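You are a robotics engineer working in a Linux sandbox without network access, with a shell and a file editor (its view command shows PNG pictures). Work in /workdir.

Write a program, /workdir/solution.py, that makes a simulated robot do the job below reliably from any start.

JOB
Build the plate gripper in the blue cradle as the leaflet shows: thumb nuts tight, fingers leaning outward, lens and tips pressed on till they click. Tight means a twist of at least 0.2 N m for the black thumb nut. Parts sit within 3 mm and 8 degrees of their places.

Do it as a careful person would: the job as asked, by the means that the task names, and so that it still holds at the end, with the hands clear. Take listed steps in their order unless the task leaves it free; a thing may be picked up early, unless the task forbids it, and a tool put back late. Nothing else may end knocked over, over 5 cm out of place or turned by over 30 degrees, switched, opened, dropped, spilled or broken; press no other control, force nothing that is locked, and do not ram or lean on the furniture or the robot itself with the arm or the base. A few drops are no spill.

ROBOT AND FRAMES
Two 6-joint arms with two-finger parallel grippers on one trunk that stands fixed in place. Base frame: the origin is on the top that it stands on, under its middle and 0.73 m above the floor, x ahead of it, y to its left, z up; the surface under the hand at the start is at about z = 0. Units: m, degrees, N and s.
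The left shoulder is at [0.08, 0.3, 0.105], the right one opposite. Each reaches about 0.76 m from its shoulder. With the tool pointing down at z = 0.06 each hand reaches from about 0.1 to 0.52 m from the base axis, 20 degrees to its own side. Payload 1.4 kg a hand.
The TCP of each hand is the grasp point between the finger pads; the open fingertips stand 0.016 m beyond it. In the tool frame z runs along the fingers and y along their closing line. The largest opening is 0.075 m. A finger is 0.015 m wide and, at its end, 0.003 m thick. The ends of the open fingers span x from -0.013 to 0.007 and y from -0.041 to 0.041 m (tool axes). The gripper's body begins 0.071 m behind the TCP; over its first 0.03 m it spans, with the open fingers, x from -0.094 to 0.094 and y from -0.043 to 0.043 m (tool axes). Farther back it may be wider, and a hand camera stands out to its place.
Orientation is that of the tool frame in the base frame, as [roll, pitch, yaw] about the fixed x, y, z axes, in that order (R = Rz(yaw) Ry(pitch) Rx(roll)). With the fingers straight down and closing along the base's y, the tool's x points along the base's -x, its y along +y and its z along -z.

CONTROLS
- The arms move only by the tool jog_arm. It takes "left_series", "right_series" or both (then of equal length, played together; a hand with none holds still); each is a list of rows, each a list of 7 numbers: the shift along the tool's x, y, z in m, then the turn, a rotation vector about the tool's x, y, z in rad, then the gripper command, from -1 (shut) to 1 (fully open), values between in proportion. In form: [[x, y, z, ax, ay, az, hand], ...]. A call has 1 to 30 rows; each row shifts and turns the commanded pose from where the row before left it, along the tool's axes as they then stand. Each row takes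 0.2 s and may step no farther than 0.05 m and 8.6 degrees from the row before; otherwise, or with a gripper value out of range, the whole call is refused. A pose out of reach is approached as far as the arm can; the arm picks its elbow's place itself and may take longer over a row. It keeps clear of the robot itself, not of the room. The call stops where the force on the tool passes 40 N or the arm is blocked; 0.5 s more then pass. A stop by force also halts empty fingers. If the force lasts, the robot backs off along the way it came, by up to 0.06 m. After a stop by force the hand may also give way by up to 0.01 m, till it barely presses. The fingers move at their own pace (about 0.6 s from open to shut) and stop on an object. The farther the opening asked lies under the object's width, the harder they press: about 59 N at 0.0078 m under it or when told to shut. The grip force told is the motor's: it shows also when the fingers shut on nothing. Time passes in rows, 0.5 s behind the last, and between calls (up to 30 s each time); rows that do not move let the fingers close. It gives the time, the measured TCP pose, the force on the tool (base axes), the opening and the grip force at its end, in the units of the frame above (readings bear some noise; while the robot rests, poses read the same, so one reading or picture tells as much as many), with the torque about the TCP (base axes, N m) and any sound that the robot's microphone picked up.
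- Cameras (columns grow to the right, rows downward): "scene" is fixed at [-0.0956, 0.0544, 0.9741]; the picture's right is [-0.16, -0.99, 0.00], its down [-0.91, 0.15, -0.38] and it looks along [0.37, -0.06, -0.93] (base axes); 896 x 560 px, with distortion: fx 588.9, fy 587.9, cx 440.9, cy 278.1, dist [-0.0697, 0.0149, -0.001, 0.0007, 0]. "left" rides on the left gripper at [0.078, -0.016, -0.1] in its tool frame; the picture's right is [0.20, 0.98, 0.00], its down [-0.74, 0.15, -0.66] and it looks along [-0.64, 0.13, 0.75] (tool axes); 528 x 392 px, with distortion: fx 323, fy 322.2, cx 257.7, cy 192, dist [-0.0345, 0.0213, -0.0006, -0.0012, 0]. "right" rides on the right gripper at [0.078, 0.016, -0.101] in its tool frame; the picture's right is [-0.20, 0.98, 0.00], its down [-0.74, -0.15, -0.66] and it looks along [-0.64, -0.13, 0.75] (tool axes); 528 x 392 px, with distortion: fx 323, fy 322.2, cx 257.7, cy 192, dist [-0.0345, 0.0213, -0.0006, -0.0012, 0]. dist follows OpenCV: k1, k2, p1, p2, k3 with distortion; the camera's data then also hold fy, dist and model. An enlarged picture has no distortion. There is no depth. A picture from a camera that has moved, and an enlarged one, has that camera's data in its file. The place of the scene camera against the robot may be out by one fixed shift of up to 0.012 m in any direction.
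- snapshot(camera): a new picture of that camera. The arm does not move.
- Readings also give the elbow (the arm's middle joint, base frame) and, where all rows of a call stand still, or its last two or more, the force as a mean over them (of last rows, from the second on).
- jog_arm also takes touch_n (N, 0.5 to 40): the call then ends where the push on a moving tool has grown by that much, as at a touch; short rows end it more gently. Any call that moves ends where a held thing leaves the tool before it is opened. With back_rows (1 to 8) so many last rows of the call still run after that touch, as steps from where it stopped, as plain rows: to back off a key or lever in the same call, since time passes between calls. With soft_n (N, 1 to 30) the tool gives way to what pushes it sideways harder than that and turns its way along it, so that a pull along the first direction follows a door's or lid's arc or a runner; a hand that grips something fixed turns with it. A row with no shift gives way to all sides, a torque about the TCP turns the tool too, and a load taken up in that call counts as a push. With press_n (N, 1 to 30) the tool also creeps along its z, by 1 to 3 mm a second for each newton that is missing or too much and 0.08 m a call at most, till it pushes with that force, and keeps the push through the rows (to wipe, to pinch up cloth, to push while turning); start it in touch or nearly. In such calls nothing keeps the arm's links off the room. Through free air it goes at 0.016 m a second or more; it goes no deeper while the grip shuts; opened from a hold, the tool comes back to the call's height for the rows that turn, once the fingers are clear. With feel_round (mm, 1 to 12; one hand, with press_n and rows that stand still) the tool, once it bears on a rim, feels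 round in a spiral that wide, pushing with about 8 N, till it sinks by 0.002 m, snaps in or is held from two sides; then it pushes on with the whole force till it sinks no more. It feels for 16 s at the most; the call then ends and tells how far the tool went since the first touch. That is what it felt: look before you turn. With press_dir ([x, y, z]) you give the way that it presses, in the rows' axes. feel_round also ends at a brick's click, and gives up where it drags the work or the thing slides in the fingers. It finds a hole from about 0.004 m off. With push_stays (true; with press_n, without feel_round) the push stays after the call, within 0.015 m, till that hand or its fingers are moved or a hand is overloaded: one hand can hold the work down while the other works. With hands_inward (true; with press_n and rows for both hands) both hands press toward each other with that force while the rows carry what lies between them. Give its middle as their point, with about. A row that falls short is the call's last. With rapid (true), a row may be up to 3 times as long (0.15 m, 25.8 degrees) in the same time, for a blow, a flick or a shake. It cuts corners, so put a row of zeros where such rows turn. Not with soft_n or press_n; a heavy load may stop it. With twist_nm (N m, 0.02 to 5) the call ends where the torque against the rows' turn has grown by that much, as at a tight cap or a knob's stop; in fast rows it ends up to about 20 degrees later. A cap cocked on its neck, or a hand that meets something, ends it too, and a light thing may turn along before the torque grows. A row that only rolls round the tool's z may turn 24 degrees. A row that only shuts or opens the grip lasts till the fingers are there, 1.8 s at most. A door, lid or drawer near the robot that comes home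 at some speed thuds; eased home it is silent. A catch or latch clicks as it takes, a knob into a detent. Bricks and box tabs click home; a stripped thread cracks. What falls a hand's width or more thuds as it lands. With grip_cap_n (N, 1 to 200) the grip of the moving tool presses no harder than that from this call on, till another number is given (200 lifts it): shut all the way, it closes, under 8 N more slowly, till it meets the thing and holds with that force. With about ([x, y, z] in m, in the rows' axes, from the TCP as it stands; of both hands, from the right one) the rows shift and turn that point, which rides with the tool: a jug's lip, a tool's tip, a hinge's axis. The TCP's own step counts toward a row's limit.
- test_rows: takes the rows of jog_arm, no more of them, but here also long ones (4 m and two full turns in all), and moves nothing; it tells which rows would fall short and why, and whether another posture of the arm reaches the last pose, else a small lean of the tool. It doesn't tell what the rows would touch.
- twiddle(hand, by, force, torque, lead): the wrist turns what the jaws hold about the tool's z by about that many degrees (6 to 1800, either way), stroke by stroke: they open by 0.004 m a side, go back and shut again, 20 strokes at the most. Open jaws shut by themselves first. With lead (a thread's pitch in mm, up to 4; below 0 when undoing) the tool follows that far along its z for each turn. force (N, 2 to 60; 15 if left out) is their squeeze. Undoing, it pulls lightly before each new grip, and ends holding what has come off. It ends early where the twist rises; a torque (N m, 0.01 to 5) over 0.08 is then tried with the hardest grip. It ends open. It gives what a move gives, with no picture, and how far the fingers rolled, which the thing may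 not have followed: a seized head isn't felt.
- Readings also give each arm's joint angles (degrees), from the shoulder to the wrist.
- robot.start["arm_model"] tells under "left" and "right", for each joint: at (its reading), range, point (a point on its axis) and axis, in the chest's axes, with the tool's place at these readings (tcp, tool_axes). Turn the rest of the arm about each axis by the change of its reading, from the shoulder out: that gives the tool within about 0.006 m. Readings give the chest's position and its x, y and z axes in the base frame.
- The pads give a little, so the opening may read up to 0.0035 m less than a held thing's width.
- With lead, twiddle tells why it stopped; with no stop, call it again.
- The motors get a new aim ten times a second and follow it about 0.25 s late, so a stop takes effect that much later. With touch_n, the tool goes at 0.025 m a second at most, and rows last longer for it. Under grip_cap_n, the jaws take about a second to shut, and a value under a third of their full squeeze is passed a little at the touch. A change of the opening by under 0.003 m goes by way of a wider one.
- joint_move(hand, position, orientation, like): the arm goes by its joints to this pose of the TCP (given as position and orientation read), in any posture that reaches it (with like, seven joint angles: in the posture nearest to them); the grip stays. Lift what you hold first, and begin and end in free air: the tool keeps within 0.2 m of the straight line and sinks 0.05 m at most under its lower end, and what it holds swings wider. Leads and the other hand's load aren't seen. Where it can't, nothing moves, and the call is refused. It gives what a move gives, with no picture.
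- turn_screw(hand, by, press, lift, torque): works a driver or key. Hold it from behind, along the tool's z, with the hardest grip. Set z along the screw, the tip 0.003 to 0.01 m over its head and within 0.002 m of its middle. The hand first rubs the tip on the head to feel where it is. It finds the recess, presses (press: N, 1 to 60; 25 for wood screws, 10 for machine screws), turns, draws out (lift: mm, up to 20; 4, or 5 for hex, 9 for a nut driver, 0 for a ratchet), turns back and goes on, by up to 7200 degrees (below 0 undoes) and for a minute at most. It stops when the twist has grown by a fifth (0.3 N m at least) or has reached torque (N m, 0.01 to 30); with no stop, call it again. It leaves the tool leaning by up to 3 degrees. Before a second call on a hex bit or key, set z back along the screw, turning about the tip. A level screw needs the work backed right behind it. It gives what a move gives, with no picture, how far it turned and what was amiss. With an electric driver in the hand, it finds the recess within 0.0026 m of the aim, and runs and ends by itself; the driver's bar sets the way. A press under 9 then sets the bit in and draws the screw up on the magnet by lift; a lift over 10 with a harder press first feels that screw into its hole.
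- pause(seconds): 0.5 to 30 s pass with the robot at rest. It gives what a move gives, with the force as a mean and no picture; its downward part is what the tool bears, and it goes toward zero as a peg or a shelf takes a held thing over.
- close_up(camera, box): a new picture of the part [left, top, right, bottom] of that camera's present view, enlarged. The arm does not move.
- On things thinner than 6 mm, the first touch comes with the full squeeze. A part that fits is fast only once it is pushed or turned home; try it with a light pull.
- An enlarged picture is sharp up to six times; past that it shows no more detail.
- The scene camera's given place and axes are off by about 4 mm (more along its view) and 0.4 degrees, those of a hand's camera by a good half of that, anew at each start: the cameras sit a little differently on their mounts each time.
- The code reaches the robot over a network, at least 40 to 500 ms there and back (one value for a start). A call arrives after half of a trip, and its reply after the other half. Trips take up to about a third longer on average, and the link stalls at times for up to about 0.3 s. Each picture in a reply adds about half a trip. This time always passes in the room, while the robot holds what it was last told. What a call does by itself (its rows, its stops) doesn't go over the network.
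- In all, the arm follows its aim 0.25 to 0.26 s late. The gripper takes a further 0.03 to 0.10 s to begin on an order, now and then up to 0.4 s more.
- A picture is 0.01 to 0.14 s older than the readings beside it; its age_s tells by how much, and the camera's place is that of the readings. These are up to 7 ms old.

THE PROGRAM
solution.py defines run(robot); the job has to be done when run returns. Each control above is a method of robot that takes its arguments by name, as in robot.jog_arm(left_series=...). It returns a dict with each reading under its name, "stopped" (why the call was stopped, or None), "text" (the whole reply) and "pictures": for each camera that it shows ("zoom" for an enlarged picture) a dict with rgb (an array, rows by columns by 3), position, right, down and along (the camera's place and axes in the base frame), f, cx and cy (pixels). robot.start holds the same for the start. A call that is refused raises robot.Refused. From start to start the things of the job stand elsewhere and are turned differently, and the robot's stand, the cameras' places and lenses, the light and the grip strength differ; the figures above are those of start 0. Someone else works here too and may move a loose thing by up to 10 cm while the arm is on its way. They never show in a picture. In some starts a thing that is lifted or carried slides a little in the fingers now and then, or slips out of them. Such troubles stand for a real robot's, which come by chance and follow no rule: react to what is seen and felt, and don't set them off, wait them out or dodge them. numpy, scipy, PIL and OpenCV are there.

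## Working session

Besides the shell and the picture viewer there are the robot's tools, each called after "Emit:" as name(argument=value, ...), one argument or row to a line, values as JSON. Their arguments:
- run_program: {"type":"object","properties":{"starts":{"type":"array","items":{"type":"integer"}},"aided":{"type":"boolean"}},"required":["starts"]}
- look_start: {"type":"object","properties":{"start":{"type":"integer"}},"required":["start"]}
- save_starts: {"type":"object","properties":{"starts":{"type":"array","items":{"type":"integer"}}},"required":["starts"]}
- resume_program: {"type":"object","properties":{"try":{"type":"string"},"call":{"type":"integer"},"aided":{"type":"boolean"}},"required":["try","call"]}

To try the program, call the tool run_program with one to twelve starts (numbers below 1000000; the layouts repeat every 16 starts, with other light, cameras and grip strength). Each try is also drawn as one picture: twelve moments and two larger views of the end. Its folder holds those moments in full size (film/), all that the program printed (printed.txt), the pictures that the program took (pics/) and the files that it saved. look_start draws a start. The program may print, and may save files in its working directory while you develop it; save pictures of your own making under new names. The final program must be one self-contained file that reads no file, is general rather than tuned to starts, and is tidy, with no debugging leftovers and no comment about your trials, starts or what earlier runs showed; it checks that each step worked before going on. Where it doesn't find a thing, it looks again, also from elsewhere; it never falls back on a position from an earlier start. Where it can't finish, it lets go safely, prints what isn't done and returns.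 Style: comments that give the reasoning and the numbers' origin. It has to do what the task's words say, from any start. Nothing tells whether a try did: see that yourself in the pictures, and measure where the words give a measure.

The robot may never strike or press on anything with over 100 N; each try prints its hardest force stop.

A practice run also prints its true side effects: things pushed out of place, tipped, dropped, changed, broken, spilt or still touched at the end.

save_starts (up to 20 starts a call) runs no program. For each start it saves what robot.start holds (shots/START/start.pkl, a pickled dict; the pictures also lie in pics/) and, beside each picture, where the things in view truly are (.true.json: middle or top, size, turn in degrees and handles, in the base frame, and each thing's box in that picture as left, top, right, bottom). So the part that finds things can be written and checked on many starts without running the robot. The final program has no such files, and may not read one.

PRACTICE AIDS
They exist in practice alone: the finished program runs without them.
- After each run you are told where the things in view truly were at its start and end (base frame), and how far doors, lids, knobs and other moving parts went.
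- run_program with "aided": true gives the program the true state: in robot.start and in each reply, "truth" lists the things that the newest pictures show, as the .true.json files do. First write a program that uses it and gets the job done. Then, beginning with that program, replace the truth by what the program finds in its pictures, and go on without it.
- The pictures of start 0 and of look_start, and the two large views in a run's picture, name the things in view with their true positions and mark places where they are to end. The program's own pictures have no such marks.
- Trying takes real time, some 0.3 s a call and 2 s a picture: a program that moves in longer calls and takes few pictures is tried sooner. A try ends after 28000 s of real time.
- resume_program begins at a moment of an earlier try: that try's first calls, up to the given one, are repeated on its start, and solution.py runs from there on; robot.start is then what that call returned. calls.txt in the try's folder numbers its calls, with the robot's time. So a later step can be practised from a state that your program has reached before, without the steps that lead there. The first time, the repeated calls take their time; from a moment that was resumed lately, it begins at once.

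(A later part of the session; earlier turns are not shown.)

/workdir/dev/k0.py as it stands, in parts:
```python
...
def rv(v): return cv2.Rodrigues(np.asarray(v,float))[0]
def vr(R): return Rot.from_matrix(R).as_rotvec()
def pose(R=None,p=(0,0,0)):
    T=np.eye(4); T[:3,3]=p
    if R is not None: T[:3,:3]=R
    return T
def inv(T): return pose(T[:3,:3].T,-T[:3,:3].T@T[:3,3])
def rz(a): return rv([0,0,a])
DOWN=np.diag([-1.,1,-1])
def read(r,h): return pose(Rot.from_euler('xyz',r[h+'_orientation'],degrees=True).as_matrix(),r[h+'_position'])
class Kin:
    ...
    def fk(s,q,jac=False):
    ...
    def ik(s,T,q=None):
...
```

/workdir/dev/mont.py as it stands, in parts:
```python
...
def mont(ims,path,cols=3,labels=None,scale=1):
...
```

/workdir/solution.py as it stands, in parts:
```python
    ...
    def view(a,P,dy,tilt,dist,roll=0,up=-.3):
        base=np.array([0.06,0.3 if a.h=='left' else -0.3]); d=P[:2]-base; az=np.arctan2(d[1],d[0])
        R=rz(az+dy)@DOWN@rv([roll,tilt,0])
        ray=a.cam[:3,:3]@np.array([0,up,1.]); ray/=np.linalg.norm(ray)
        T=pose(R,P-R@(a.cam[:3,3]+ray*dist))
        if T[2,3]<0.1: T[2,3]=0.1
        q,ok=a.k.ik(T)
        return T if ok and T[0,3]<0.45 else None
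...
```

```bash
cd /workdir; python3 - <<'EOF'
import sys; sys.path.insert(0,'dev')
from k0 import *; from mont import mont
np.set_printoptions(precision=2,suppress=True,linewidth=200)
L,D,S=pickle.load(open('runs/005_start0/log.pkl','rb'))
k=Kin(S,'right')
q0=D[0]['qs'][0]
for d in D:
    r=d['read'];T=read(r,'right'); q=k.ik(T)[0]; qc=d['qs'][-1]; F,J,_,_=k.fk(q,True)
    tau=J.T@np.r_[r.get('right_mean force',r['right_wrist_force']),r['right_ft_torque']]
    print(len(d['qs']),np.degrees(qc-q0)[0].round(2),np.degrees(q-qc),tau,(T[:3,3]-k.fk(qc)[:3,3])*1e3)
print([(i,l['tag']) for i,l in enumerate(L) if l['tag']!='cradle'])
I=[0,3,7,28,33,40]+[i for i,l in enumerate(L) if l['tag'] in('slider',)][:3]+[i for i,l in enumerate(L) if l['tag'] in('tip',)][2:4]+[i for i,l in enumerate(L) if l['tag'] in('nut',)][-1:]
mont([L[i]['pic']['rgb'][::-1,::-1] for i in I],'pics/a.png',3,I)
EOF
```

```text
1 0.0 [-0.16 -0.98  0.71 -0.4  -0.71  0.02] [-0.11  0.44  0.94  0.51  0.03  0.01] [-2.03  0.06  1.86]
1 0.2 [-0.26 -1.09  0.39 -0.49 -0.72 -0.59] [-0.11  0.12  0.52  0.36  0.07 -0.08] [-0.16  0.24  3.48]
1 0.4 [-0.46 -1.18  0.24 -0.49 -0.76 -0.78] [ 0.08 -0.02  0.24  0.22 -0.06  0.01] [ 0.89 -0.27  4.34]
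1 0.6 [-0.45 -1.12 -0.   -0.7  -0.6  -0.68] [-0.03 -0.25 -0.13  0.05 -0.03  0.02] [2.62 0.64 4.66]
1 0.8 [-0.6  -1.07 -0.2  -0.77 -0.67 -0.72] [-0.19 -0.1  -0.17 -0.1   0.04 -0.03] [3.85 0.86 4.92]
1 1.0 [-0.52 -1.16 -0.48 -0.6  -0.75 -0.54] [-0.22 -0.09 -0.    0.05  0.14 -0.08] [3.66 1.79 6.34]
1 1.2 [-0.35 -0.91 -0.67 -0.53 -0.57 -0.68] [ 0.09 -0.21 -0.07  0.13 -0.08 -0.02] [3.96 2.33 5.81]
1 1.4 [-0.43 -1.04 -0.69 -0.66 -0.68 -0.57] [-0.18 -0.5  -0.38  0.08  0.08 -0.08] [4.44 2.69 6.23]
1 1.2 [-0.28 -0.66 -0.5  -0.2  -0.39 -0.01] [ 0.04 -0.18  0.14  0.24 -0.03  0.  ] [2.26 1.43 4.41]
1 1.0 [-0.12 -0.49 -0.18  0.07  0.01  0.64] [-0.1   0.01  0.09  0.09  0.06  0.02] [0.36 0.09 2.94]
1 0.8 [-0.04 -0.23  0.01  0.11  0.3   0.53] [ 0.03 -0.24 -0.26 -0.01  0.01  0.04] [-0.05 -0.84  1.12]
1 0.6 [ 0.1  -0.12  0.37  0.25  0.56  0.47] [ 0.22  0.06  0.12  0.09 -0.1   0.06] [-1.58 -2.16 -0.44]
1 0.4 [0.3  0.09 0.58 0.55 0.7  0.67] [ 0.4   0.18  0.26  0.09 -0.24  0.07] [-3.61 -2.77 -1.86]
1 0.2 [0.43 0.3  0.8  0.8  0.66 0.51] [ 0.23  0.24  0.5   0.25 -0.1   0.07] [-5.56 -3.36 -3.42]
1 0.0 [0.51 0.49 0.96 0.86 0.62 0.48] [ 0.25  0.65  0.75  0.13 -0.12  0.09] [-6.53 -3.44 -4.94]
1 -0.2 [0.6  0.78 0.94 0.62 0.78 0.88] [ 0.12  0.22  0.3   0.1  -0.05  0.08] [-5.8 -2.4 -6.6]
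1 -0.4 [0.48 0.85 1.12 0.49 0.73 0.76] [ 0.49  0.02  0.08  0.11 -0.27  0.08] [-5.58 -2.95 -7.81]
1 -0.6 [0.51 1.02 1.1  0.67 0.77 0.68] [ 0.18  0.67  0.45 -0.11 -0.09  0.1 ] [-6.07 -3.28 -8.58]
1 -0.8 [0.24 1.32 1.05 0.67 0.49 0.52] [ 0.31  0.28  0.34  0.12 -0.15  0.03] [-5.38 -3.59 -9.99]
1 -1.0 [0.44 1.41 0.82 0.67 0.8  0.61] [-0.13  0.35  0.22 -0.06  0.1  -0.01] [-4.68 -2.79 -9.76]
1 -1.2 [0.48 1.09 1.   0.37 0.79 0.65] [ 0.1   0.29  0.29  0.04 -0.05  0.06] [-4.5  -2.28 -9.18]
1 -1.4 [0.38 1.3  0.99 0.74 0.77 0.56] [ 0.35  0.39  0.5   0.18 -0.15  0.04] [ -5.32  -3.44 -10.15]
1 -1.6 [0.51 1.45 0.65 1.   0.83 0.58] [ 0.11  0.47  0.5   0.1  -0.02  0.03] [-5.35 -2.79 -9.66]
1 -1.8 [0.41 1.4  0.53 1.06 0.76 0.49] [ 0.31  0.23  0.2   0.   -0.13  0.06] [-4.98 -2.91 -9.04]
1 -1.6 [ 0.17  1.03  0.3   0.51  0.34 -0.14] [ 0.19 -0.09 -0.27 -0.16 -0.12  0.04] [-2.15 -1.69 -6.36]
1 -1.4 [ 0.02  0.79  0.07  0.12  0.05 -0.7 ] [ 0.4  -0.11 -0.41 -0.34 -0.19  0.01] [ 0.08 -0.64 -4.35]
1 -1.2 [ 0.01  0.5   0.   -0.4  -0.2  -0.61] [-0.08 -0.34 -0.68 -0.39  0.06 -0.06] [ 1.5   1.32 -2.78]
1 -1.0 [-0.12  0.36 -0.31 -0.72 -0.46 -0.54] [-0.4  -0.16 -0.45 -0.33  0.21 -0.12] [ 3.52  2.81 -0.96]
1 -0.8 [-0.32  0.12 -0.57 -0.58 -0.73 -0.84] [ 0.12 -0.25 -0.42 -0.24 -0.08  0.01] [4.02 2.61 1.31]
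1 -0.6 [-0.51  0.02 -0.85 -0.58 -0.68 -0.54] [-0.29 -0.25 -0.45 -0.24  0.11 -0.06] [5.43 2.42 2.82]
1 -0.4 [-0.63 -0.25 -0.71 -0.71 -0.86 -0.65] [-0.23 -0.24 -0.47 -0.26  0.09 -0.06] [5.42 2.25 3.49]
1 -0.2 [-0.48 -0.4  -0.79 -0.43 -0.66 -0.7 ] [-0.03 -0.32 -0.3  -0.05  0.02 -0.06] [4.5 1.9 4.6]
7 -0.66 [0.08 0.21 0.11 0.5  0.16 0.06] [-0.21  0.19  0.52  0.32  0.12 -0.04] [-1.98 -1.42 -1.02]
7 0.43 [-0.3  -0.11  0.16  0.25  0.01 -0.17] [ 0.23  0.05 -0.27 -0.26 -0.12  0.01] [-0.3  -2.49  0.13]
7 -0.1 [-0.22  0.16 -0.07  0.03  0.04 -0.15] [ 0.18 -0.11 -0.06  0.04 -0.09  0.01] [ 0.98 -1.   -0.52]
7 -0.27 [ 0.02  0.36  0.29 -0.01  0.12 -0.05] [-0.12 -0.2   0.28  0.44  0.07 -0.04] [-0.58 -0.8  -2.73]
7 0.35 [ 0.11  0.4  -0.39  0.27  0.21  0.12] [-0.18 -0.12 -0.3  -0.16  0.11  0.  ] [ 0.46  0.41 -0.35]
11 -1.0 [ 0.15 -0.48  0.38 -0.04 -0.01  0.12] [-0.23  0.25  0.24 -0.01  0.18 -0.06] [-1.81 -0.19  0.95]
11 0.0 [-0.12 -0.22  0.4  -0.02  0.05  0.02] [-0.2  -0.21 -0.05  0.13  0.07  0.  ] [-0.82 -1.54 -0.35]
11 0.13 [-0.   -0.15 -0.    0.07  0.03 -0.16] [ 0.17 -0.36 -0.48 -0.11 -0.09 -0.01] [-0.15 -0.39  0.79]
11 -0.96 [-0.02 -0.25  0.61  0.25  0.08 -0.17] [ 0.12  0.14  0.64  0.51 -0.02 -0.03] [-2.64 -2.48 -0.74]
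11 -0.4 [ 0.02 -0.17 -0.01 -0.01  0.06 -0.07] [ 0.02  0.2   0.17 -0.01  0.03  0.  ] [ 0.07 -0.09  0.88]
17 -0.17 [ 0.03  0.08 -0.06  0.05  0.19  0.01] [ 0.24  0.02 -0.02 -0.07 -0.13  0.04] [ 0.27 -0.28 -0.12]
17 -0.86 [ 0.1   0.19  0.29 -0.06  0.07 -0.15] [ 0.14 -0.07  0.07  0.13 -0.07  0.03] [-0.77 -0.31 -2.01]
17 -0.24 [ 0.01  0.01 -0.09  0.22  0.08 -0.07] [ 0.16 -0.55 -0.56 -0.03 -0.13  0.01] [-0.31 -0.5   0.47]
17 -0.46 [ 0.15 -0.23  0.43 -0.24  0.11  0.01] [ 0.01  0.1   0.32  0.23 -0.   -0.01] [-0.94 -0.14 -0.63]
17 -0.53 [ 0.05 -0.18  0.43 -0.11  0.07  0.13] [ 0.25  0.19  0.07 -0.08 -0.12  0.05] [-1.17 -0.67 -0.71]
11 -0.09 [ 0.14  0.01 -0.23  0.18  0.11  0.1 ] [ 0.05  0.09  0.13  0.06 -0.01  0.01] [-0.21  0.47  0.92]
11 -1.0 [ 0.28  0.01  0.21 -0.06 -0.01  0.3 ] [ 0.11  0.37  0.54  0.2  -0.11  0.03] [-1.51  1.1  -0.86]
11 0.34 [ 0.06 -0.13  0.05 -0.02  0.06  0.07] [-0.24 -0.17 -0.55 -0.42  0.14 -0.02] [-0.25  0.08  0.46]
11 -0.3 [-0.08 -0.31  0.19 -0.01 -0.03  0.14] [ 0.08  0.19 -0.09 -0.21 -0.06  0.05] [-0.55 -0.66  0.87]
11 0.13 [ 0.25 -0.19  0.28  0.23 -0.03  0.25] [ 0.09  0.18  0.36  0.22 -0.04  0.02] [-2.71 -0.06  0.08]
11 -0.43 [ 0.08 -0.02  0.23 -0.01  0.11  0.03] [-0.02 -0.15 -0.29 -0.12 -0.    0.01] [-0.79 -0.44 -0.77]
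11 -0.8 [ 0.12 -0.25  0.38  0.01 -0.16  0.02] [-0.05 -0.02 -0.22 -0.18  0.05 -0.08] [-2.   -0.07 -0.17]
11 -0.93 [ 0.12 -0.6   0.25 -0.09  0.23  0.13] [ 0.33 -0.09 -0.08 -0.   -0.12  0.04] [-0.76 -0.47  1.94]
11 -0.1 [-0.23  0.65  0.13  0.14 -0.21 -0.01] [ 0.01 -0.11 -0.58 -0.47 -0.02 -0.  ] [-0.3  -0.97 -3.55]
11 0.5 [-0.09 -0.11  0.14  0.08  0.03  0.08] [0.02 0.04 0.38 0.32 0.01 0.01] [-0.46 -0.99  0.09]
[(52, 'slider'), (53, 'slider'), (54, 'slider'), (55, 'slider'), (56, 'tip'), (57, 'tip'), (58, 'tip'), (59, 'tip'), (60, 'nut'), (61, 'nut'), (62, 'nut'), (63, 'nut'), (64, 'lens'), (65, 'lens'), (66, 'lens'), (67, 'finger'), (68, 'finger'), (69, 'finger'), (70, 'finger')]
```

View /workdir/pics/a.png

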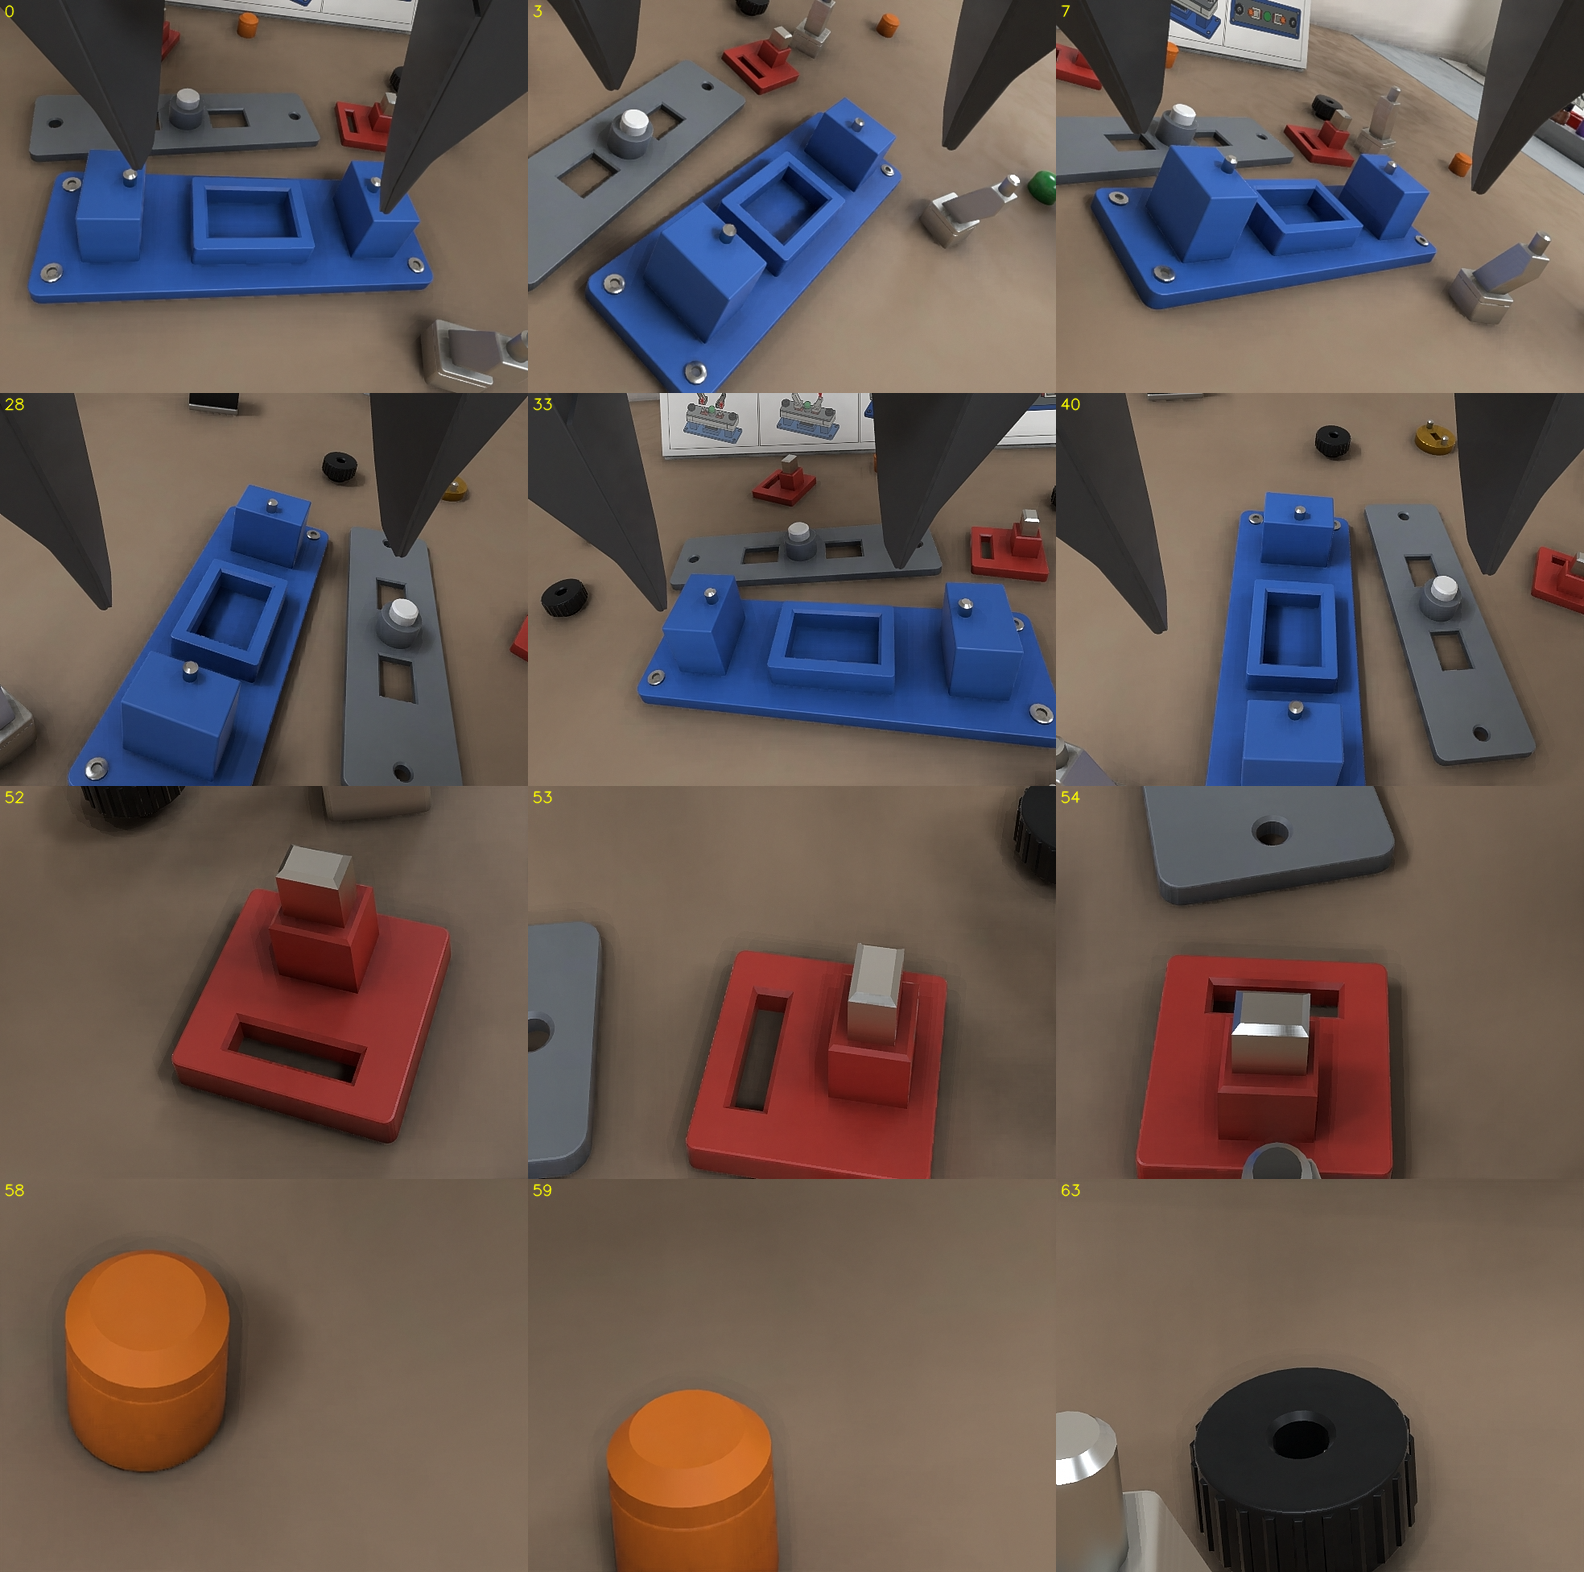

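```bash
cd /workdir/dev; grep -n -i "stop" ../runs/005_start0/calls.txt ../runs/005_start0/printed.txt | head; cat > v0.py <<'EOF'
from k0 import *
MM=1e-3
def rect(x,y,sx,sy,z,r=0):
    if not r: return np.array([[x+a*sx/2,y+b*sy/2,z] for a,b in((1,1),(-1,1),(-1,-1),(1,-1))])
    out=[]
    for k,(a,b) in enumerate(((1,1),(-1,1),(-1,-1),(1,-1))):
        for t in np.radians(k*90+np.array([0,22.5,45,67.5,90])):
            out.append([x+a*(sx/2-r)+r*np.cos(t),y+b*(sy/2-r)+r*np.sin(t),z])
    return np.array(out)
def ring(x,y,d,z):
    n=32 if d>10.7 else 16
    t=np.arange(n)*2*np.pi/n; r=d/2*(1+(np.pi/n)**2/3)
    return np.c_[x+r*np.cos(t),y+r*np.sin(t),np.full(n,float(z))]
def unit(v): return v/np.maximum(np.linalg.norm(v,axis=-1,keepdims=True),1e-12)
class Shape:
    def __init__(s,lofts,spacing,counts=None):
        E=[];planes=[];s.first=[];s.sign=[];s.lofts=lofts
        for secs,sign,rho in lofts:
            S=np.array(secs)*MM; nx=np.roll(S,-1,1)
            N=unit(np.cross(nx[1:]-S[:-1],S[1:]-nx[:-1]))
            up=np.tile([0,0,1.],(S.shape[1],1))
            for i in range(len(S)):
                below=sign*N[i-1] if i else -up*sign
                above=sign*N[i] if i<len(N) else up
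                E.append(np.c_[S[i],nx[i],below,above,np.full(len(up),rho*MM)])
            for i in range(len(N)):
                E.append(np.c_[S[i],S[i+1],sign*np.roll(N[i],1,0),sign*N[i],np.full(len(up),rho*MM)])
                s.first.append(sum(map(len,planes))); s.sign.append(sign)
                planes.append(np.r_[np.c_[N[i],(N[i]*S[i]).sum(1)],[[0,0,-1,-S[i,0,2]],[0,0,1,S[i+1,0,2]]]])
        s.planes=np.concatenate(planes); s.sign=np.array(s.sign)
        E=np.concatenate(E); L=np.linalg.norm(E[:,3:6]-E[:,:3],axis=1)
        s.counts=np.maximum(1,np.round(L/(spacing*MM))).astype(int) if counts is None else counts
        i=np.repeat(np.arange(len(E)),s.counts); t=np.concatenate([(np.arange(c)+.5)/c for c in s.counts])
        s.P=E[i,:3]+t[:,None]*(E[i,3:6]-E[i,:3]); s.D=unit(E[i,3:6]-E[i,:3]); s.N1=E[i,6:9]; s.N2=E[i,9:12]; s.rho=E[i,12]
        s.len=(L/s.counts)[i]/(spacing*MM); s.cos=(s.N1*s.N2).sum(1); s.crease=s.cos<.89
        s.centre=(s.P.min(0)+s.P.max(0))/2
    def depth(s,X,c):
        """length of material between points X and the eye c"""
        n,d=s.planes[:,:3].astype(np.float32),s.planes[:,3].astype(np.float32)
        a=X.astype(np.float32)@n.T-d; b=(n@c.astype(np.float32)-d)[None]
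        den=a-b; den[np.abs(den)<1e-9]=1e-9
        t=a/den
        lo=np.maximum.reduceat(np.where(den>0,t,0),s.first,1).clip(0,1)
        hi=np.minimum.reduceat(np.where(den>0,1,t),s.first,1).clip(0,1)
        return (np.maximum(hi-lo,0)@s.sign)*np.linalg.norm(X-c,axis=1)
    def points(s,c,i):
        v=unit(c-s.P[i]); N1,N2=s.N1[i],s.N2[i]; f1=(N1*v).sum(1); f2=(N2*v).sum(1)
        n=np.where((f1*f2<0)[:,None],np.abs(f2)[:,None]*N1+np.abs(f1)[:,None]*N2,N1+N2)
        return s.P[i]+s.rho[i,None]*(unit(n)-(N1+N2)/np.maximum(1+s.cos[i,None],.3))
    def visible(s,c):
        v=c-s.P; f1=(s.N1*v).sum(1)>0; f2=(s.N2*v).sum(1)>0
        i=np.flatnonzero(np.where(s.crease,f1|f2,f1^f2))
        i=i[s.depth(s.P[i]+unit(s.N1[i]+s.N2[i])*.1*MM,c)<.15*MM]
        return i,(f1^f2)[i]
class View:
    def __init__(s,pic):
        s.rgb=pic['rgb']; s.f=pic['f']; s.c=np.array([pic['cx'],pic['cy']],float)
        L=np.log(s.rgb.astype(np.float32)+25)
        s.F=L@np.array([[.33,.8,-.45],[.34,-.8,-.45],[.33,0,.9]],np.float32)
        s.G={}
    def grad(s,b):
        if b not in s.G:
            F=cv2.GaussianBlur(s.F,(0,0),b); k=np.sqrt(b*b+.6)*2.5/8
            s.G[b]=(cv2.Sobel(F,cv2.CV_32F,1,0,scale=k),cv2.Sobel(F,cv2.CV_32F,0,1,scale=k))
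        return s.G[b]
    def px(s,X): return X[...,:2]/X[...,2:]*s.f+s.c
    def inside(s,u,m=2): return (u[:,0]>m)&(u[:,1]>m)&(u[:,0]<s.rgb.shape[1]-1-m)&(u[:,1]<s.rgb.shape[0]-1-m)
    def peaks(s,u,n,R,b=.7):
        k=np.arange(-R-1,R+2); m=(u[:,None]+k[None,:,None]*n[:,None]).astype(np.float32)
        gx,gy=(cv2.remap(g,m,None,cv2.INTER_LINEAR) for g in s.grad(b))
        n=n.astype(np.float32); nx,ny=n[:,0,None,None],n[:,1,None,None]
        a=((gx*nx+gy*ny)**2).sum(2); t=((gx*ny-gy*nx)**2).sum(2); g=np.sqrt(a)
        l,c,r=g[:,:-2],g[:,1:-1],g[:,2:]
        top=(c>=l)&(c>r); d=k[1:-1]+np.where(top,.5*(l-r)/np.minimum(l-2*c+r,-1e-9),0)
        return d,top*(c*c/(c*c+.06**2))*(a/(a+t+1e-9))[:,1:-1]**6
def move(T,X): return X@T[:3,:3].T+T[:3,3]
def outline(shape,T,view,hiders=()):
    c=inv(T)[:3,3]; i,sil=shape.visible(c); X=move(T,shape.points(c,i))
    ok=(X[:,2]>.02)&view.inside(view.px(X))
    for sh,U in hiders:
        j=np.flatnonzero(ok); W=inv(U); ok[j]=sh.depth(move(W,X[j]),W[:3,3])<.3*MM
    return i[ok],sil[ok]
def geometry(shape,T,view,i):
    X=move(T,shape.points(inv(T)[:3,3],i)); D=shape.D[i]@T[:3,:3].T
    t=D[:,:2]-X[:,:2]/X[:,2:]*D[:,2:]; l=np.linalg.norm(t,axis=1); t=unit(t); n=np.c_[-t[:,1],t[:,0]]
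    g=np.c_[n,-(n*X[:,:2]).sum(1)/X[:,2]]*view.f/X[:,2:]
    J=np.c_[g,np.cross(X-move(T,shape.centre),g)]
    return view.px(X),n,J,np.minimum(l*shape.len[i],1.3),g
def nudge(T,o,x):
    R=rv(x[3:]); return pose(R,o-R@o+x[:3])@T
def match(d,s,r,sig):
    w=s*np.exp(-.5*((d-r[:,None])/sig)**2); W=w.sum(1)
    return (w*d).sum(1)/(W+1e-9),W/(W+.15)
def fit(shape,T,view,info,sigs=(8,5,3,2,1.3,.9),hiders=(),T0=None):
    T0=T if T0 is None else T0
    for sig in sigs:
        i,sil=outline(shape,T,view,hiders)
        if len(i)<8: return T,0,None
        u,n,J,wl,_=geometry(shape,T,view,i); d,s=view.peaks(u,n,int(2.5*sig+2),.7 if sig<2.5 else 1.3)
        o=move(T,shape.centre); e=np.r_[o-move(T0,shape.centre),vr(T[:3,:3]@T0[:3,:3].T)]; x=np.zeros(6)
        for it in range(6):
            m,w=match(d,s,J@x,sig); w=w*wl*.25/sig**2; H=(J*w[:,None]).T@J+info
            x=np.linalg.solve(H,J.T@(w*m)-info@e)
        T=nudge(T,o,x)
    sc=((s*np.exp(-.5*((d-(J@x)[:,None])/1.)**2)).max(1)*wl).sum()/wl.sum()
    return T,sc,H
def response(view,b):
    gx,gy=view.grad(b); xx,xy,yy=(gx*gx).sum(2),(gx*gy).sum(2),(gy*gy).sum(2); t=xx+yy+1e-9
    out=[]
    for a in np.arange(8)*np.pi/8:
        c,s=np.cos(a),np.sin(a); p=(xx*c*c+2*xy*c*s+yy*s*s).astype(np.float32)
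        out.append(p/(p+.08**2)*(p/t)**3)
    return out
def slide(shape,T,view,R,hiders=(),k=3):
    i,sil=outline(shape,T,view,hiders)
    if len(i)<8: return T,0
    u,n,J,wl,_=geometry(shape,T,view,i)
    if not hasattr(view,'resp'): view.resp=[cv2.resize(cv2.GaussianBlur(cv2.dilate(r,np.ones((3,3))),(0,0),2),None,fx=1/k,fy=1/k,interpolation=cv2.INTER_AREA) for r in response(view,1.3)]
    r=R//k; P=[np.pad(x,r+1) for x in view.resp]; S=np.zeros((2*r+1,2*r+1),np.float32)
    b=np.round(np.arctan2(n[:,1],n[:,0])/np.pi*8).astype(int)%8; q=((u+.5)/k).astype(int)+1
    for (x,y),bb,w in zip(q,b,wl*(1+sil)): S+=w*P[bb][y:y+2*r+1,x:x+2*r+1]
    y,x=np.unravel_index(S.argmax(),S.shape); o=move(T,shape.centre)
    o2=np.r_[(view.px(o)+k*np.array([x-r,y-r])-view.c)/view.f,1]
    return pose(rv(np.cross(unit(o),unit(o2))))@T,S.max()/(wl*(1+sil)).sum()
def draw(shape,T,view,im=None,hiders=(),col=(0,255,0),k=2):
    im=cv2.resize(view.rgb,None,fx=k,fy=k,interpolation=cv2.INTER_CUBIC) if im is None else im
    i,sil=outline(shape,T,view,hiders)
    if len(i):
        u,n,J,wl,_=geometry(shape,T,view,i)
        for p in ((u+.5)*k-.5): cv2.circle(im,(int(round(p[0]*8)),int(round(p[1]*8))),6,col,-1,cv2.LINE_AA,3)
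    return im
def campose(p): 
    u,_,v=np.linalg.svd(np.array([p['right'],p['down'],p['along']]).T); return pose(u@v,p['position'])
EOF
cat > m0.py <<'EOF'
from v0 import *
def box(x,y,sx,sy,z0,z1,r=0,ch=0,rho=0):
    s=[rect(x,y,sx,sy,z0,r),rect(x,y,sx,sy,z1-ch,r)]
    if ch: s.append(rect(x,y,sx-2*ch,sy-2*ch,z1,r))
    return s,1,rho
def peg(x,d,z0,z1,ch=0,rho=0,y=0):
    s=[ring(x,y,d,z0),ring(x,y,d,z1-ch)]
    if ch: s.append(s[1]*[0,0,0]+np.c_[x+(s[1][:,0]-x)*(d-2*ch)/d,y+(s[1][:,1]-y)*(d-2*ch)/d,np.full(len(s[1]),z1)])
    return s,1,rho
def lathe(prof,x=0,sign=1,rho=0,y=0):
    b=ring(0,0,max(d for d,z in prof),0)/max(d for d,z in prof)
    return [b*d+[x,y,z] for d,z in prof],sign,rho
def bore(x,d,z0,z1,ch): return lathe([(d,z0),(d,z1-ch),(d+2*ch,z1)],x,-1)
def slot(x,sx,sy,z0,z1,ch=0):
    s=[rect(x,0,sx,sy,z0),rect(x,0,sx,sy,z1-ch)]
    if ch: s.append(rect(x,0,sx+2*ch,sy+2*ch,z1))
    return s,-1,0
class P(dict):
    __getattr__=dict.__getitem__
def cradle(p):
    L=[box(0,0,p.L,p.W,0,p.h,5,rho=.6),box(0,0,p.fx,p.fy,p.h,p.fz,1.5,rho=.5),slot(0,p.ix,p.iy,p.iz,p.fz,p.ic)]
    for s in(1,-1):
        L+=[box(s*p.bx,0,p.bl,p.bw,p.h,p.bz,rho=.6),peg(s*p.px,p.pd,p.bz,p.pz,1.1)]
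        L+=[peg(s*p.sx,p.sd,p.h,p.sz,y=t*p.sy) for t in(1,-1)]
    return L
def motor(p):
    return [box(0,0,p.L,p.W,0,p.z1,rho=.8),box(0,0,p.L-p.i,p.W-p.i,p.z1,p.z2,rho=.8),box(0,0,p.L,p.W,p.z2,p.h,rho=.8),peg(0,p.bd,p.h,p.bz,p.bc),box(0,0,p.sx,p.sy,p.bz,p.H,ch=p.sc)]
def housing(p):
    L=[box(0,0,p.L,p.W,0,p.h,4,rho=.6),slot(0,p.cx,p.cy,p.lz,p.h),slot(0,p.cx,p.ly,p.fz,p.lz),bore(0,p.hd,0,p.fz,1)]
    for s in(1,-1): L+=[peg(s*p.sx,p.sd,p.h,p.H,1),bore(s*p.px,p.pd,0,p.fz,1)]
    return L
def cover(p):
    L=[box(0,0,p.L,p.W,0,p.h,4,rho=.6),peg(0,p.bd,p.h,p.bz,p.bc),peg(0,p.ld,p.bz,p.H,p.lc)]
    for s in(1,-1): L+=[slot(s*p.wx,p.wl,p.ww,0,p.h,p.wc),bore(s*p.sx,p.sd,0,p.h,1)]
    return L
def disc(p): return [peg(0,p.d,0,p.h,rho=.4),slot(0,p.sx,p.sy,0,p.h,p.sc)]+[peg(s*p.px,p.pd,p.h,p.H,p.pc) for s in(1,-1)]
def slider(p): return [box(0,0,p.L,p.W,0,p.h,2,rho=.5),slot(p.sx,p.sl,p.sw,0,p.h,p.sc),box(p.px,0,p.pl,p.pw,p.h,p.pz,ch=p.pc),box(p.px,0,p.tl,p.tw,p.pz,p.H,ch=p.tc)]
def finger(p): return [box(0,0,p.L,p.W,0,p.z0,2,rho=.5),box(0,0,p.L,p.W,p.z0,p.h,2,rho=.7),([rect(p.x0,0,p.l0,p.w0,p.h),rect(p.x1,0,p.l1,p.w0,p.z1),rect(p.x1,0,p.l1,p.w0,p.z2)],1,.8),peg(p.x1,p.pd,p.z2,p.H,p.pc)]
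def nut(p): return [peg(0,p.bd,0,p.z0),peg(0,p.d,p.z0,p.H,rho=.4),bore(0,p.hd,0,p.H,p.hc)]
def tip(p): return [lathe([(p.d,0),(p.d,p.z1),(p.d1,p.H)])]
def lens(p): return [lathe([(p.d,0),(p.d,p.z1),(p.d2,p.z2),(p.d3,p.z3),(p.d4,p.z4),(p.d5,p.H)])]
PAR=dict(
 cradle=(cradle,2.5,P(L=200,W=68,h=8,fx=58,fy=42,fz=20,ix=45,iy=29,iz=8,ic=1.2,bx=65,bl=30,bw=40,bz=42,px=55,pd=6,pz=48,sx=90,sy=24,sd=9,sz=9.5),['L']),
 motor=(motor,1.2,P(L=44,W=28,z1=5,z2=28,i=.6,h=34,bd=14,bz=39,bc=1.2,sx=9,sy=5,H=50,sc=1.2),['L','W','H']),
 housing=(housing,2.5,P(L=180,W=52,h=24,cx=130,cy=44,lz=16,ly=35,fz=5,hd=15,sx=77,sd=6,H=40,px=55,pd=7),['L']),
 cover=(cover,2.,P(L=180,W=52,h=5,bd=20,bz=19,bc=1,ld=13,H=27,lc=1,wx=25,wl=24,ww=18,wc=1,sx=77,sd=7),['L']),
 disc=(disc,.8,P(d=32,h=8,sx=9.5,sy=5.5,sc=1,px=12,pd=5,H=15,pc=1),['d']),
 slider=(slider,1.,P(L=42,W=43,h=6,sx=-12,sl=6,sw=24,sc=1,px=10,pl=14,pw=16,pz=22,pc=1,tl=8,tw=12,H=34,tc=1.2),['L']),
 finger=(finger,1.,P(L=22,W=24,z0=13,h=16,x0=0,l0=14,w0=14,x1=15,l1=12,z1=44,z2=53,pd=8,H=63,pc=1.2),['H','W']),
 nut=(nut,.8,P(bd=14,z0=5,d=24.5,H=16,hd=6.5,hc=1),['H','d']),
 tip=(tip,.8,P(d=17,z1=15,d1=12,H=18),['d']),
 lens=(lens,.8,P(d=22,z1=11,d2=21,z2=13,d3=18,z3=15,d4=13,z4=16.4,d5=6,H=17),['d','H']))
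def build(n,p=None,counts=None):
    f,sp,q,_=PAR[n]; return Shape(f(q if p is None else p),sp,counts)
EOF
cat > fitdims.py <<'EOF'
import sys,json,os
from m0 import *; from mont import mont
np.set_printoptions(precision=2,suppress=True,linewidth=200)
L=pickle.load(open('../runs/004_start0/log.pkl','rb')); L2,_,S=pickle.load(open('../runs/005_start0/log.pkl','rb'))
tr=S['truth']
def tp(k,dx=0,flip=0):
    t=tr[k]; R=rz(np.radians(t['yaw'])); return pose(R@rz(flip*np.pi),np.array([*t['centre'][:2],0])+R@[dx,0,0])
CR=pose(rz(np.radians(-93)),[0.297,-0.112,0])
SETS=dict(motor=[(l,tp(0)) for l in L[:5]],housing=[(l,tp(1)) for l in L[5:10]],disc=[(l,tp(2)) for l in L[10:13]],cover=[(l,tp(3)) for l in L[15:20]]+[(L2[33],tp(3)),(L2[40],tp(3))],
 slider=[(l,tp(6)) for l in L2[52:56]]+[(L[20],tp(4))],finger=[(l,tp(5,-.005)) for l in L[21:26]]+[(l,tp(7,-.005)) for l in L2[67:71]],nut=[(l,tp(11)) for l in L2[60:64]],tip=[(l,tp(10)) for l in L2[56:60]],lens=[(l,tp(8)) for l in L[26:29]+L2[64:67]],cradle=[(l,CR) for l in L2[:52]])
INFO=np.diag(1/np.array([.01,.01,.01,.05,.05,.05])**2)
def init(sh,W,v,l):
    T=inv(campose(l['pic']))@W; o=move(T,sh.centre); best=None
    Tc=pose(rv(np.cross(unit(o),[*unit(np.r_[(np.array([264,196])-v.c)/v.f,1])])))@T if 'cradle' not in l['tag'] and v.f>700 else T
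    for k in (.94,1,1.06):
        U=Tc.copy(); U[:3,3]+=move(Tc,sh.centre)*(k-1)
        U,s=slide(sh,U,v,150 if v.f>700 else 60); U,_=slide(sh,U,v,15)
        U,s,_=fit(sh,U,v,INFO,sigs=(10,8,6,4,3,2,1.5))
        if best is None or s>best[1]: best=U,s
    return best[0]
def run(name,sigs,show,step=1):
    f,sp,p,fixed=PAR[name]; p=P(p); keys=[k for k in p if k not in fixed]; sh=build(name,p)
    data=SETS[name][::step]; V=[View(l['pic']) for l,_ in data]; Ts=[init(sh,W,v,l) for (l,W),v in zip(data,V)]
    for sig in sigs:
        sh=build(name,p); dsh=[build(name,P({**p,k:p[k]+.01}),sh.counts) for k in keys]
        H=np.eye(len(keys))*(1/.5**2); g=np.zeros(len(keys)); sc=[]; rows=[]
        for a,v in enumerate(V):
            Ts[a],s,_=fit(sh,Ts[a],v,INFO,sigs=(sig,sig)); sc.append(s); T=Ts[a]
            i,_=outline(sh,T,v)
            if len(i)<8: continue
            u,n,J,wl,G=geometry(sh,T,v,i); d,st=v.peaks(u,n,int(2.5*sig+2),.7 if sig<2.5 else 1.3); m,w=match(d,st,np.zeros(len(i)),sig); w=w*wl/sig**2*4
            K=np.array([(G*((x.P[i]-sh.P[i])@T[:3,:3].T)).sum(1)/.01 for x in dsh]).T
            A=(J*w[:,None]).T; Hi=np.linalg.inv(A@J+INFO); B=A@K
            H+=(K*w[:,None]).T@K-B.T@Hi@B; g+=K.T@(w*m)-B.T@Hi@(A@m)
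        dx=np.linalg.solve(H,g)
        for k,x in zip(keys,dx): p[k]=float(p[k]+x)
    print(name,'P('+','.join(f'{k}={p[k]:.2f}' for k in p)+')'); print(np.array(sc))
    sh=build(name,p); pickle.dump((dict(p),Ts),open(f'fit_{name}.pkl','wb'))
    return [draw(sh,Ts[a],V[a])[::-1,::-1] for a in show]
if __name__=='__main__':
    ims=[]
    for a in sys.argv[1:]:
        n,s=a.split(':'); ims+=run(n,[6]*5+[4]*6+[2.5]*6+[1.6]*8+[1.]*8,[int(x) for x in s.split(',') if x],4 if n=='cradle' else 1)
    if ims: mont(ims,'../pics/a.png',3,None,.62)
EOF
time python3 fitdims.py cradle:0,7,10 motor:1,3,4 housing:1,2,4
```

```text
cradle P(L=200.00,W=70.52,h=0.30,fx=59.94,fy=44.09,fz=14.46,ix=59.86,iy=31.11,iz=0.12,ic=-0.04,bx=66.94,bl=25.88,bw=39.74,bz=34.54,px=55.32,pd=3.45,pz=44.25,sx=91.03,sy=24.97,sd=8.58,sz=1.89)
[0.69 0.74 0.66 0.72 0.69 0.72 0.71 0.72 0.57 0.73 0.7  0.7  0.6 ]
motor P(L=44.00,W=28.00,z1=6.16,z2=27.78,i=-0.10,h=34.46,bd=15.85,bz=39.96,bc=1.21,sx=9.05,sy=5.04,H=50.00,sc=0.02)
[0.69 0.75 0.74 0.67 0.7 ]
housing P(L=180.00,W=52.28,h=23.53,cx=131.95,cy=44.02,lz=23.41,ly=43.95,fz=7.32,hd=16.85,sx=78.01,sd=5.65,H=38.83,px=60.00,pd=6.84)
[0.84 0.81 0.84 0.83 0.8 ]
real	0m55.676s
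user	1m34.908s
sys	0m0.824s
```

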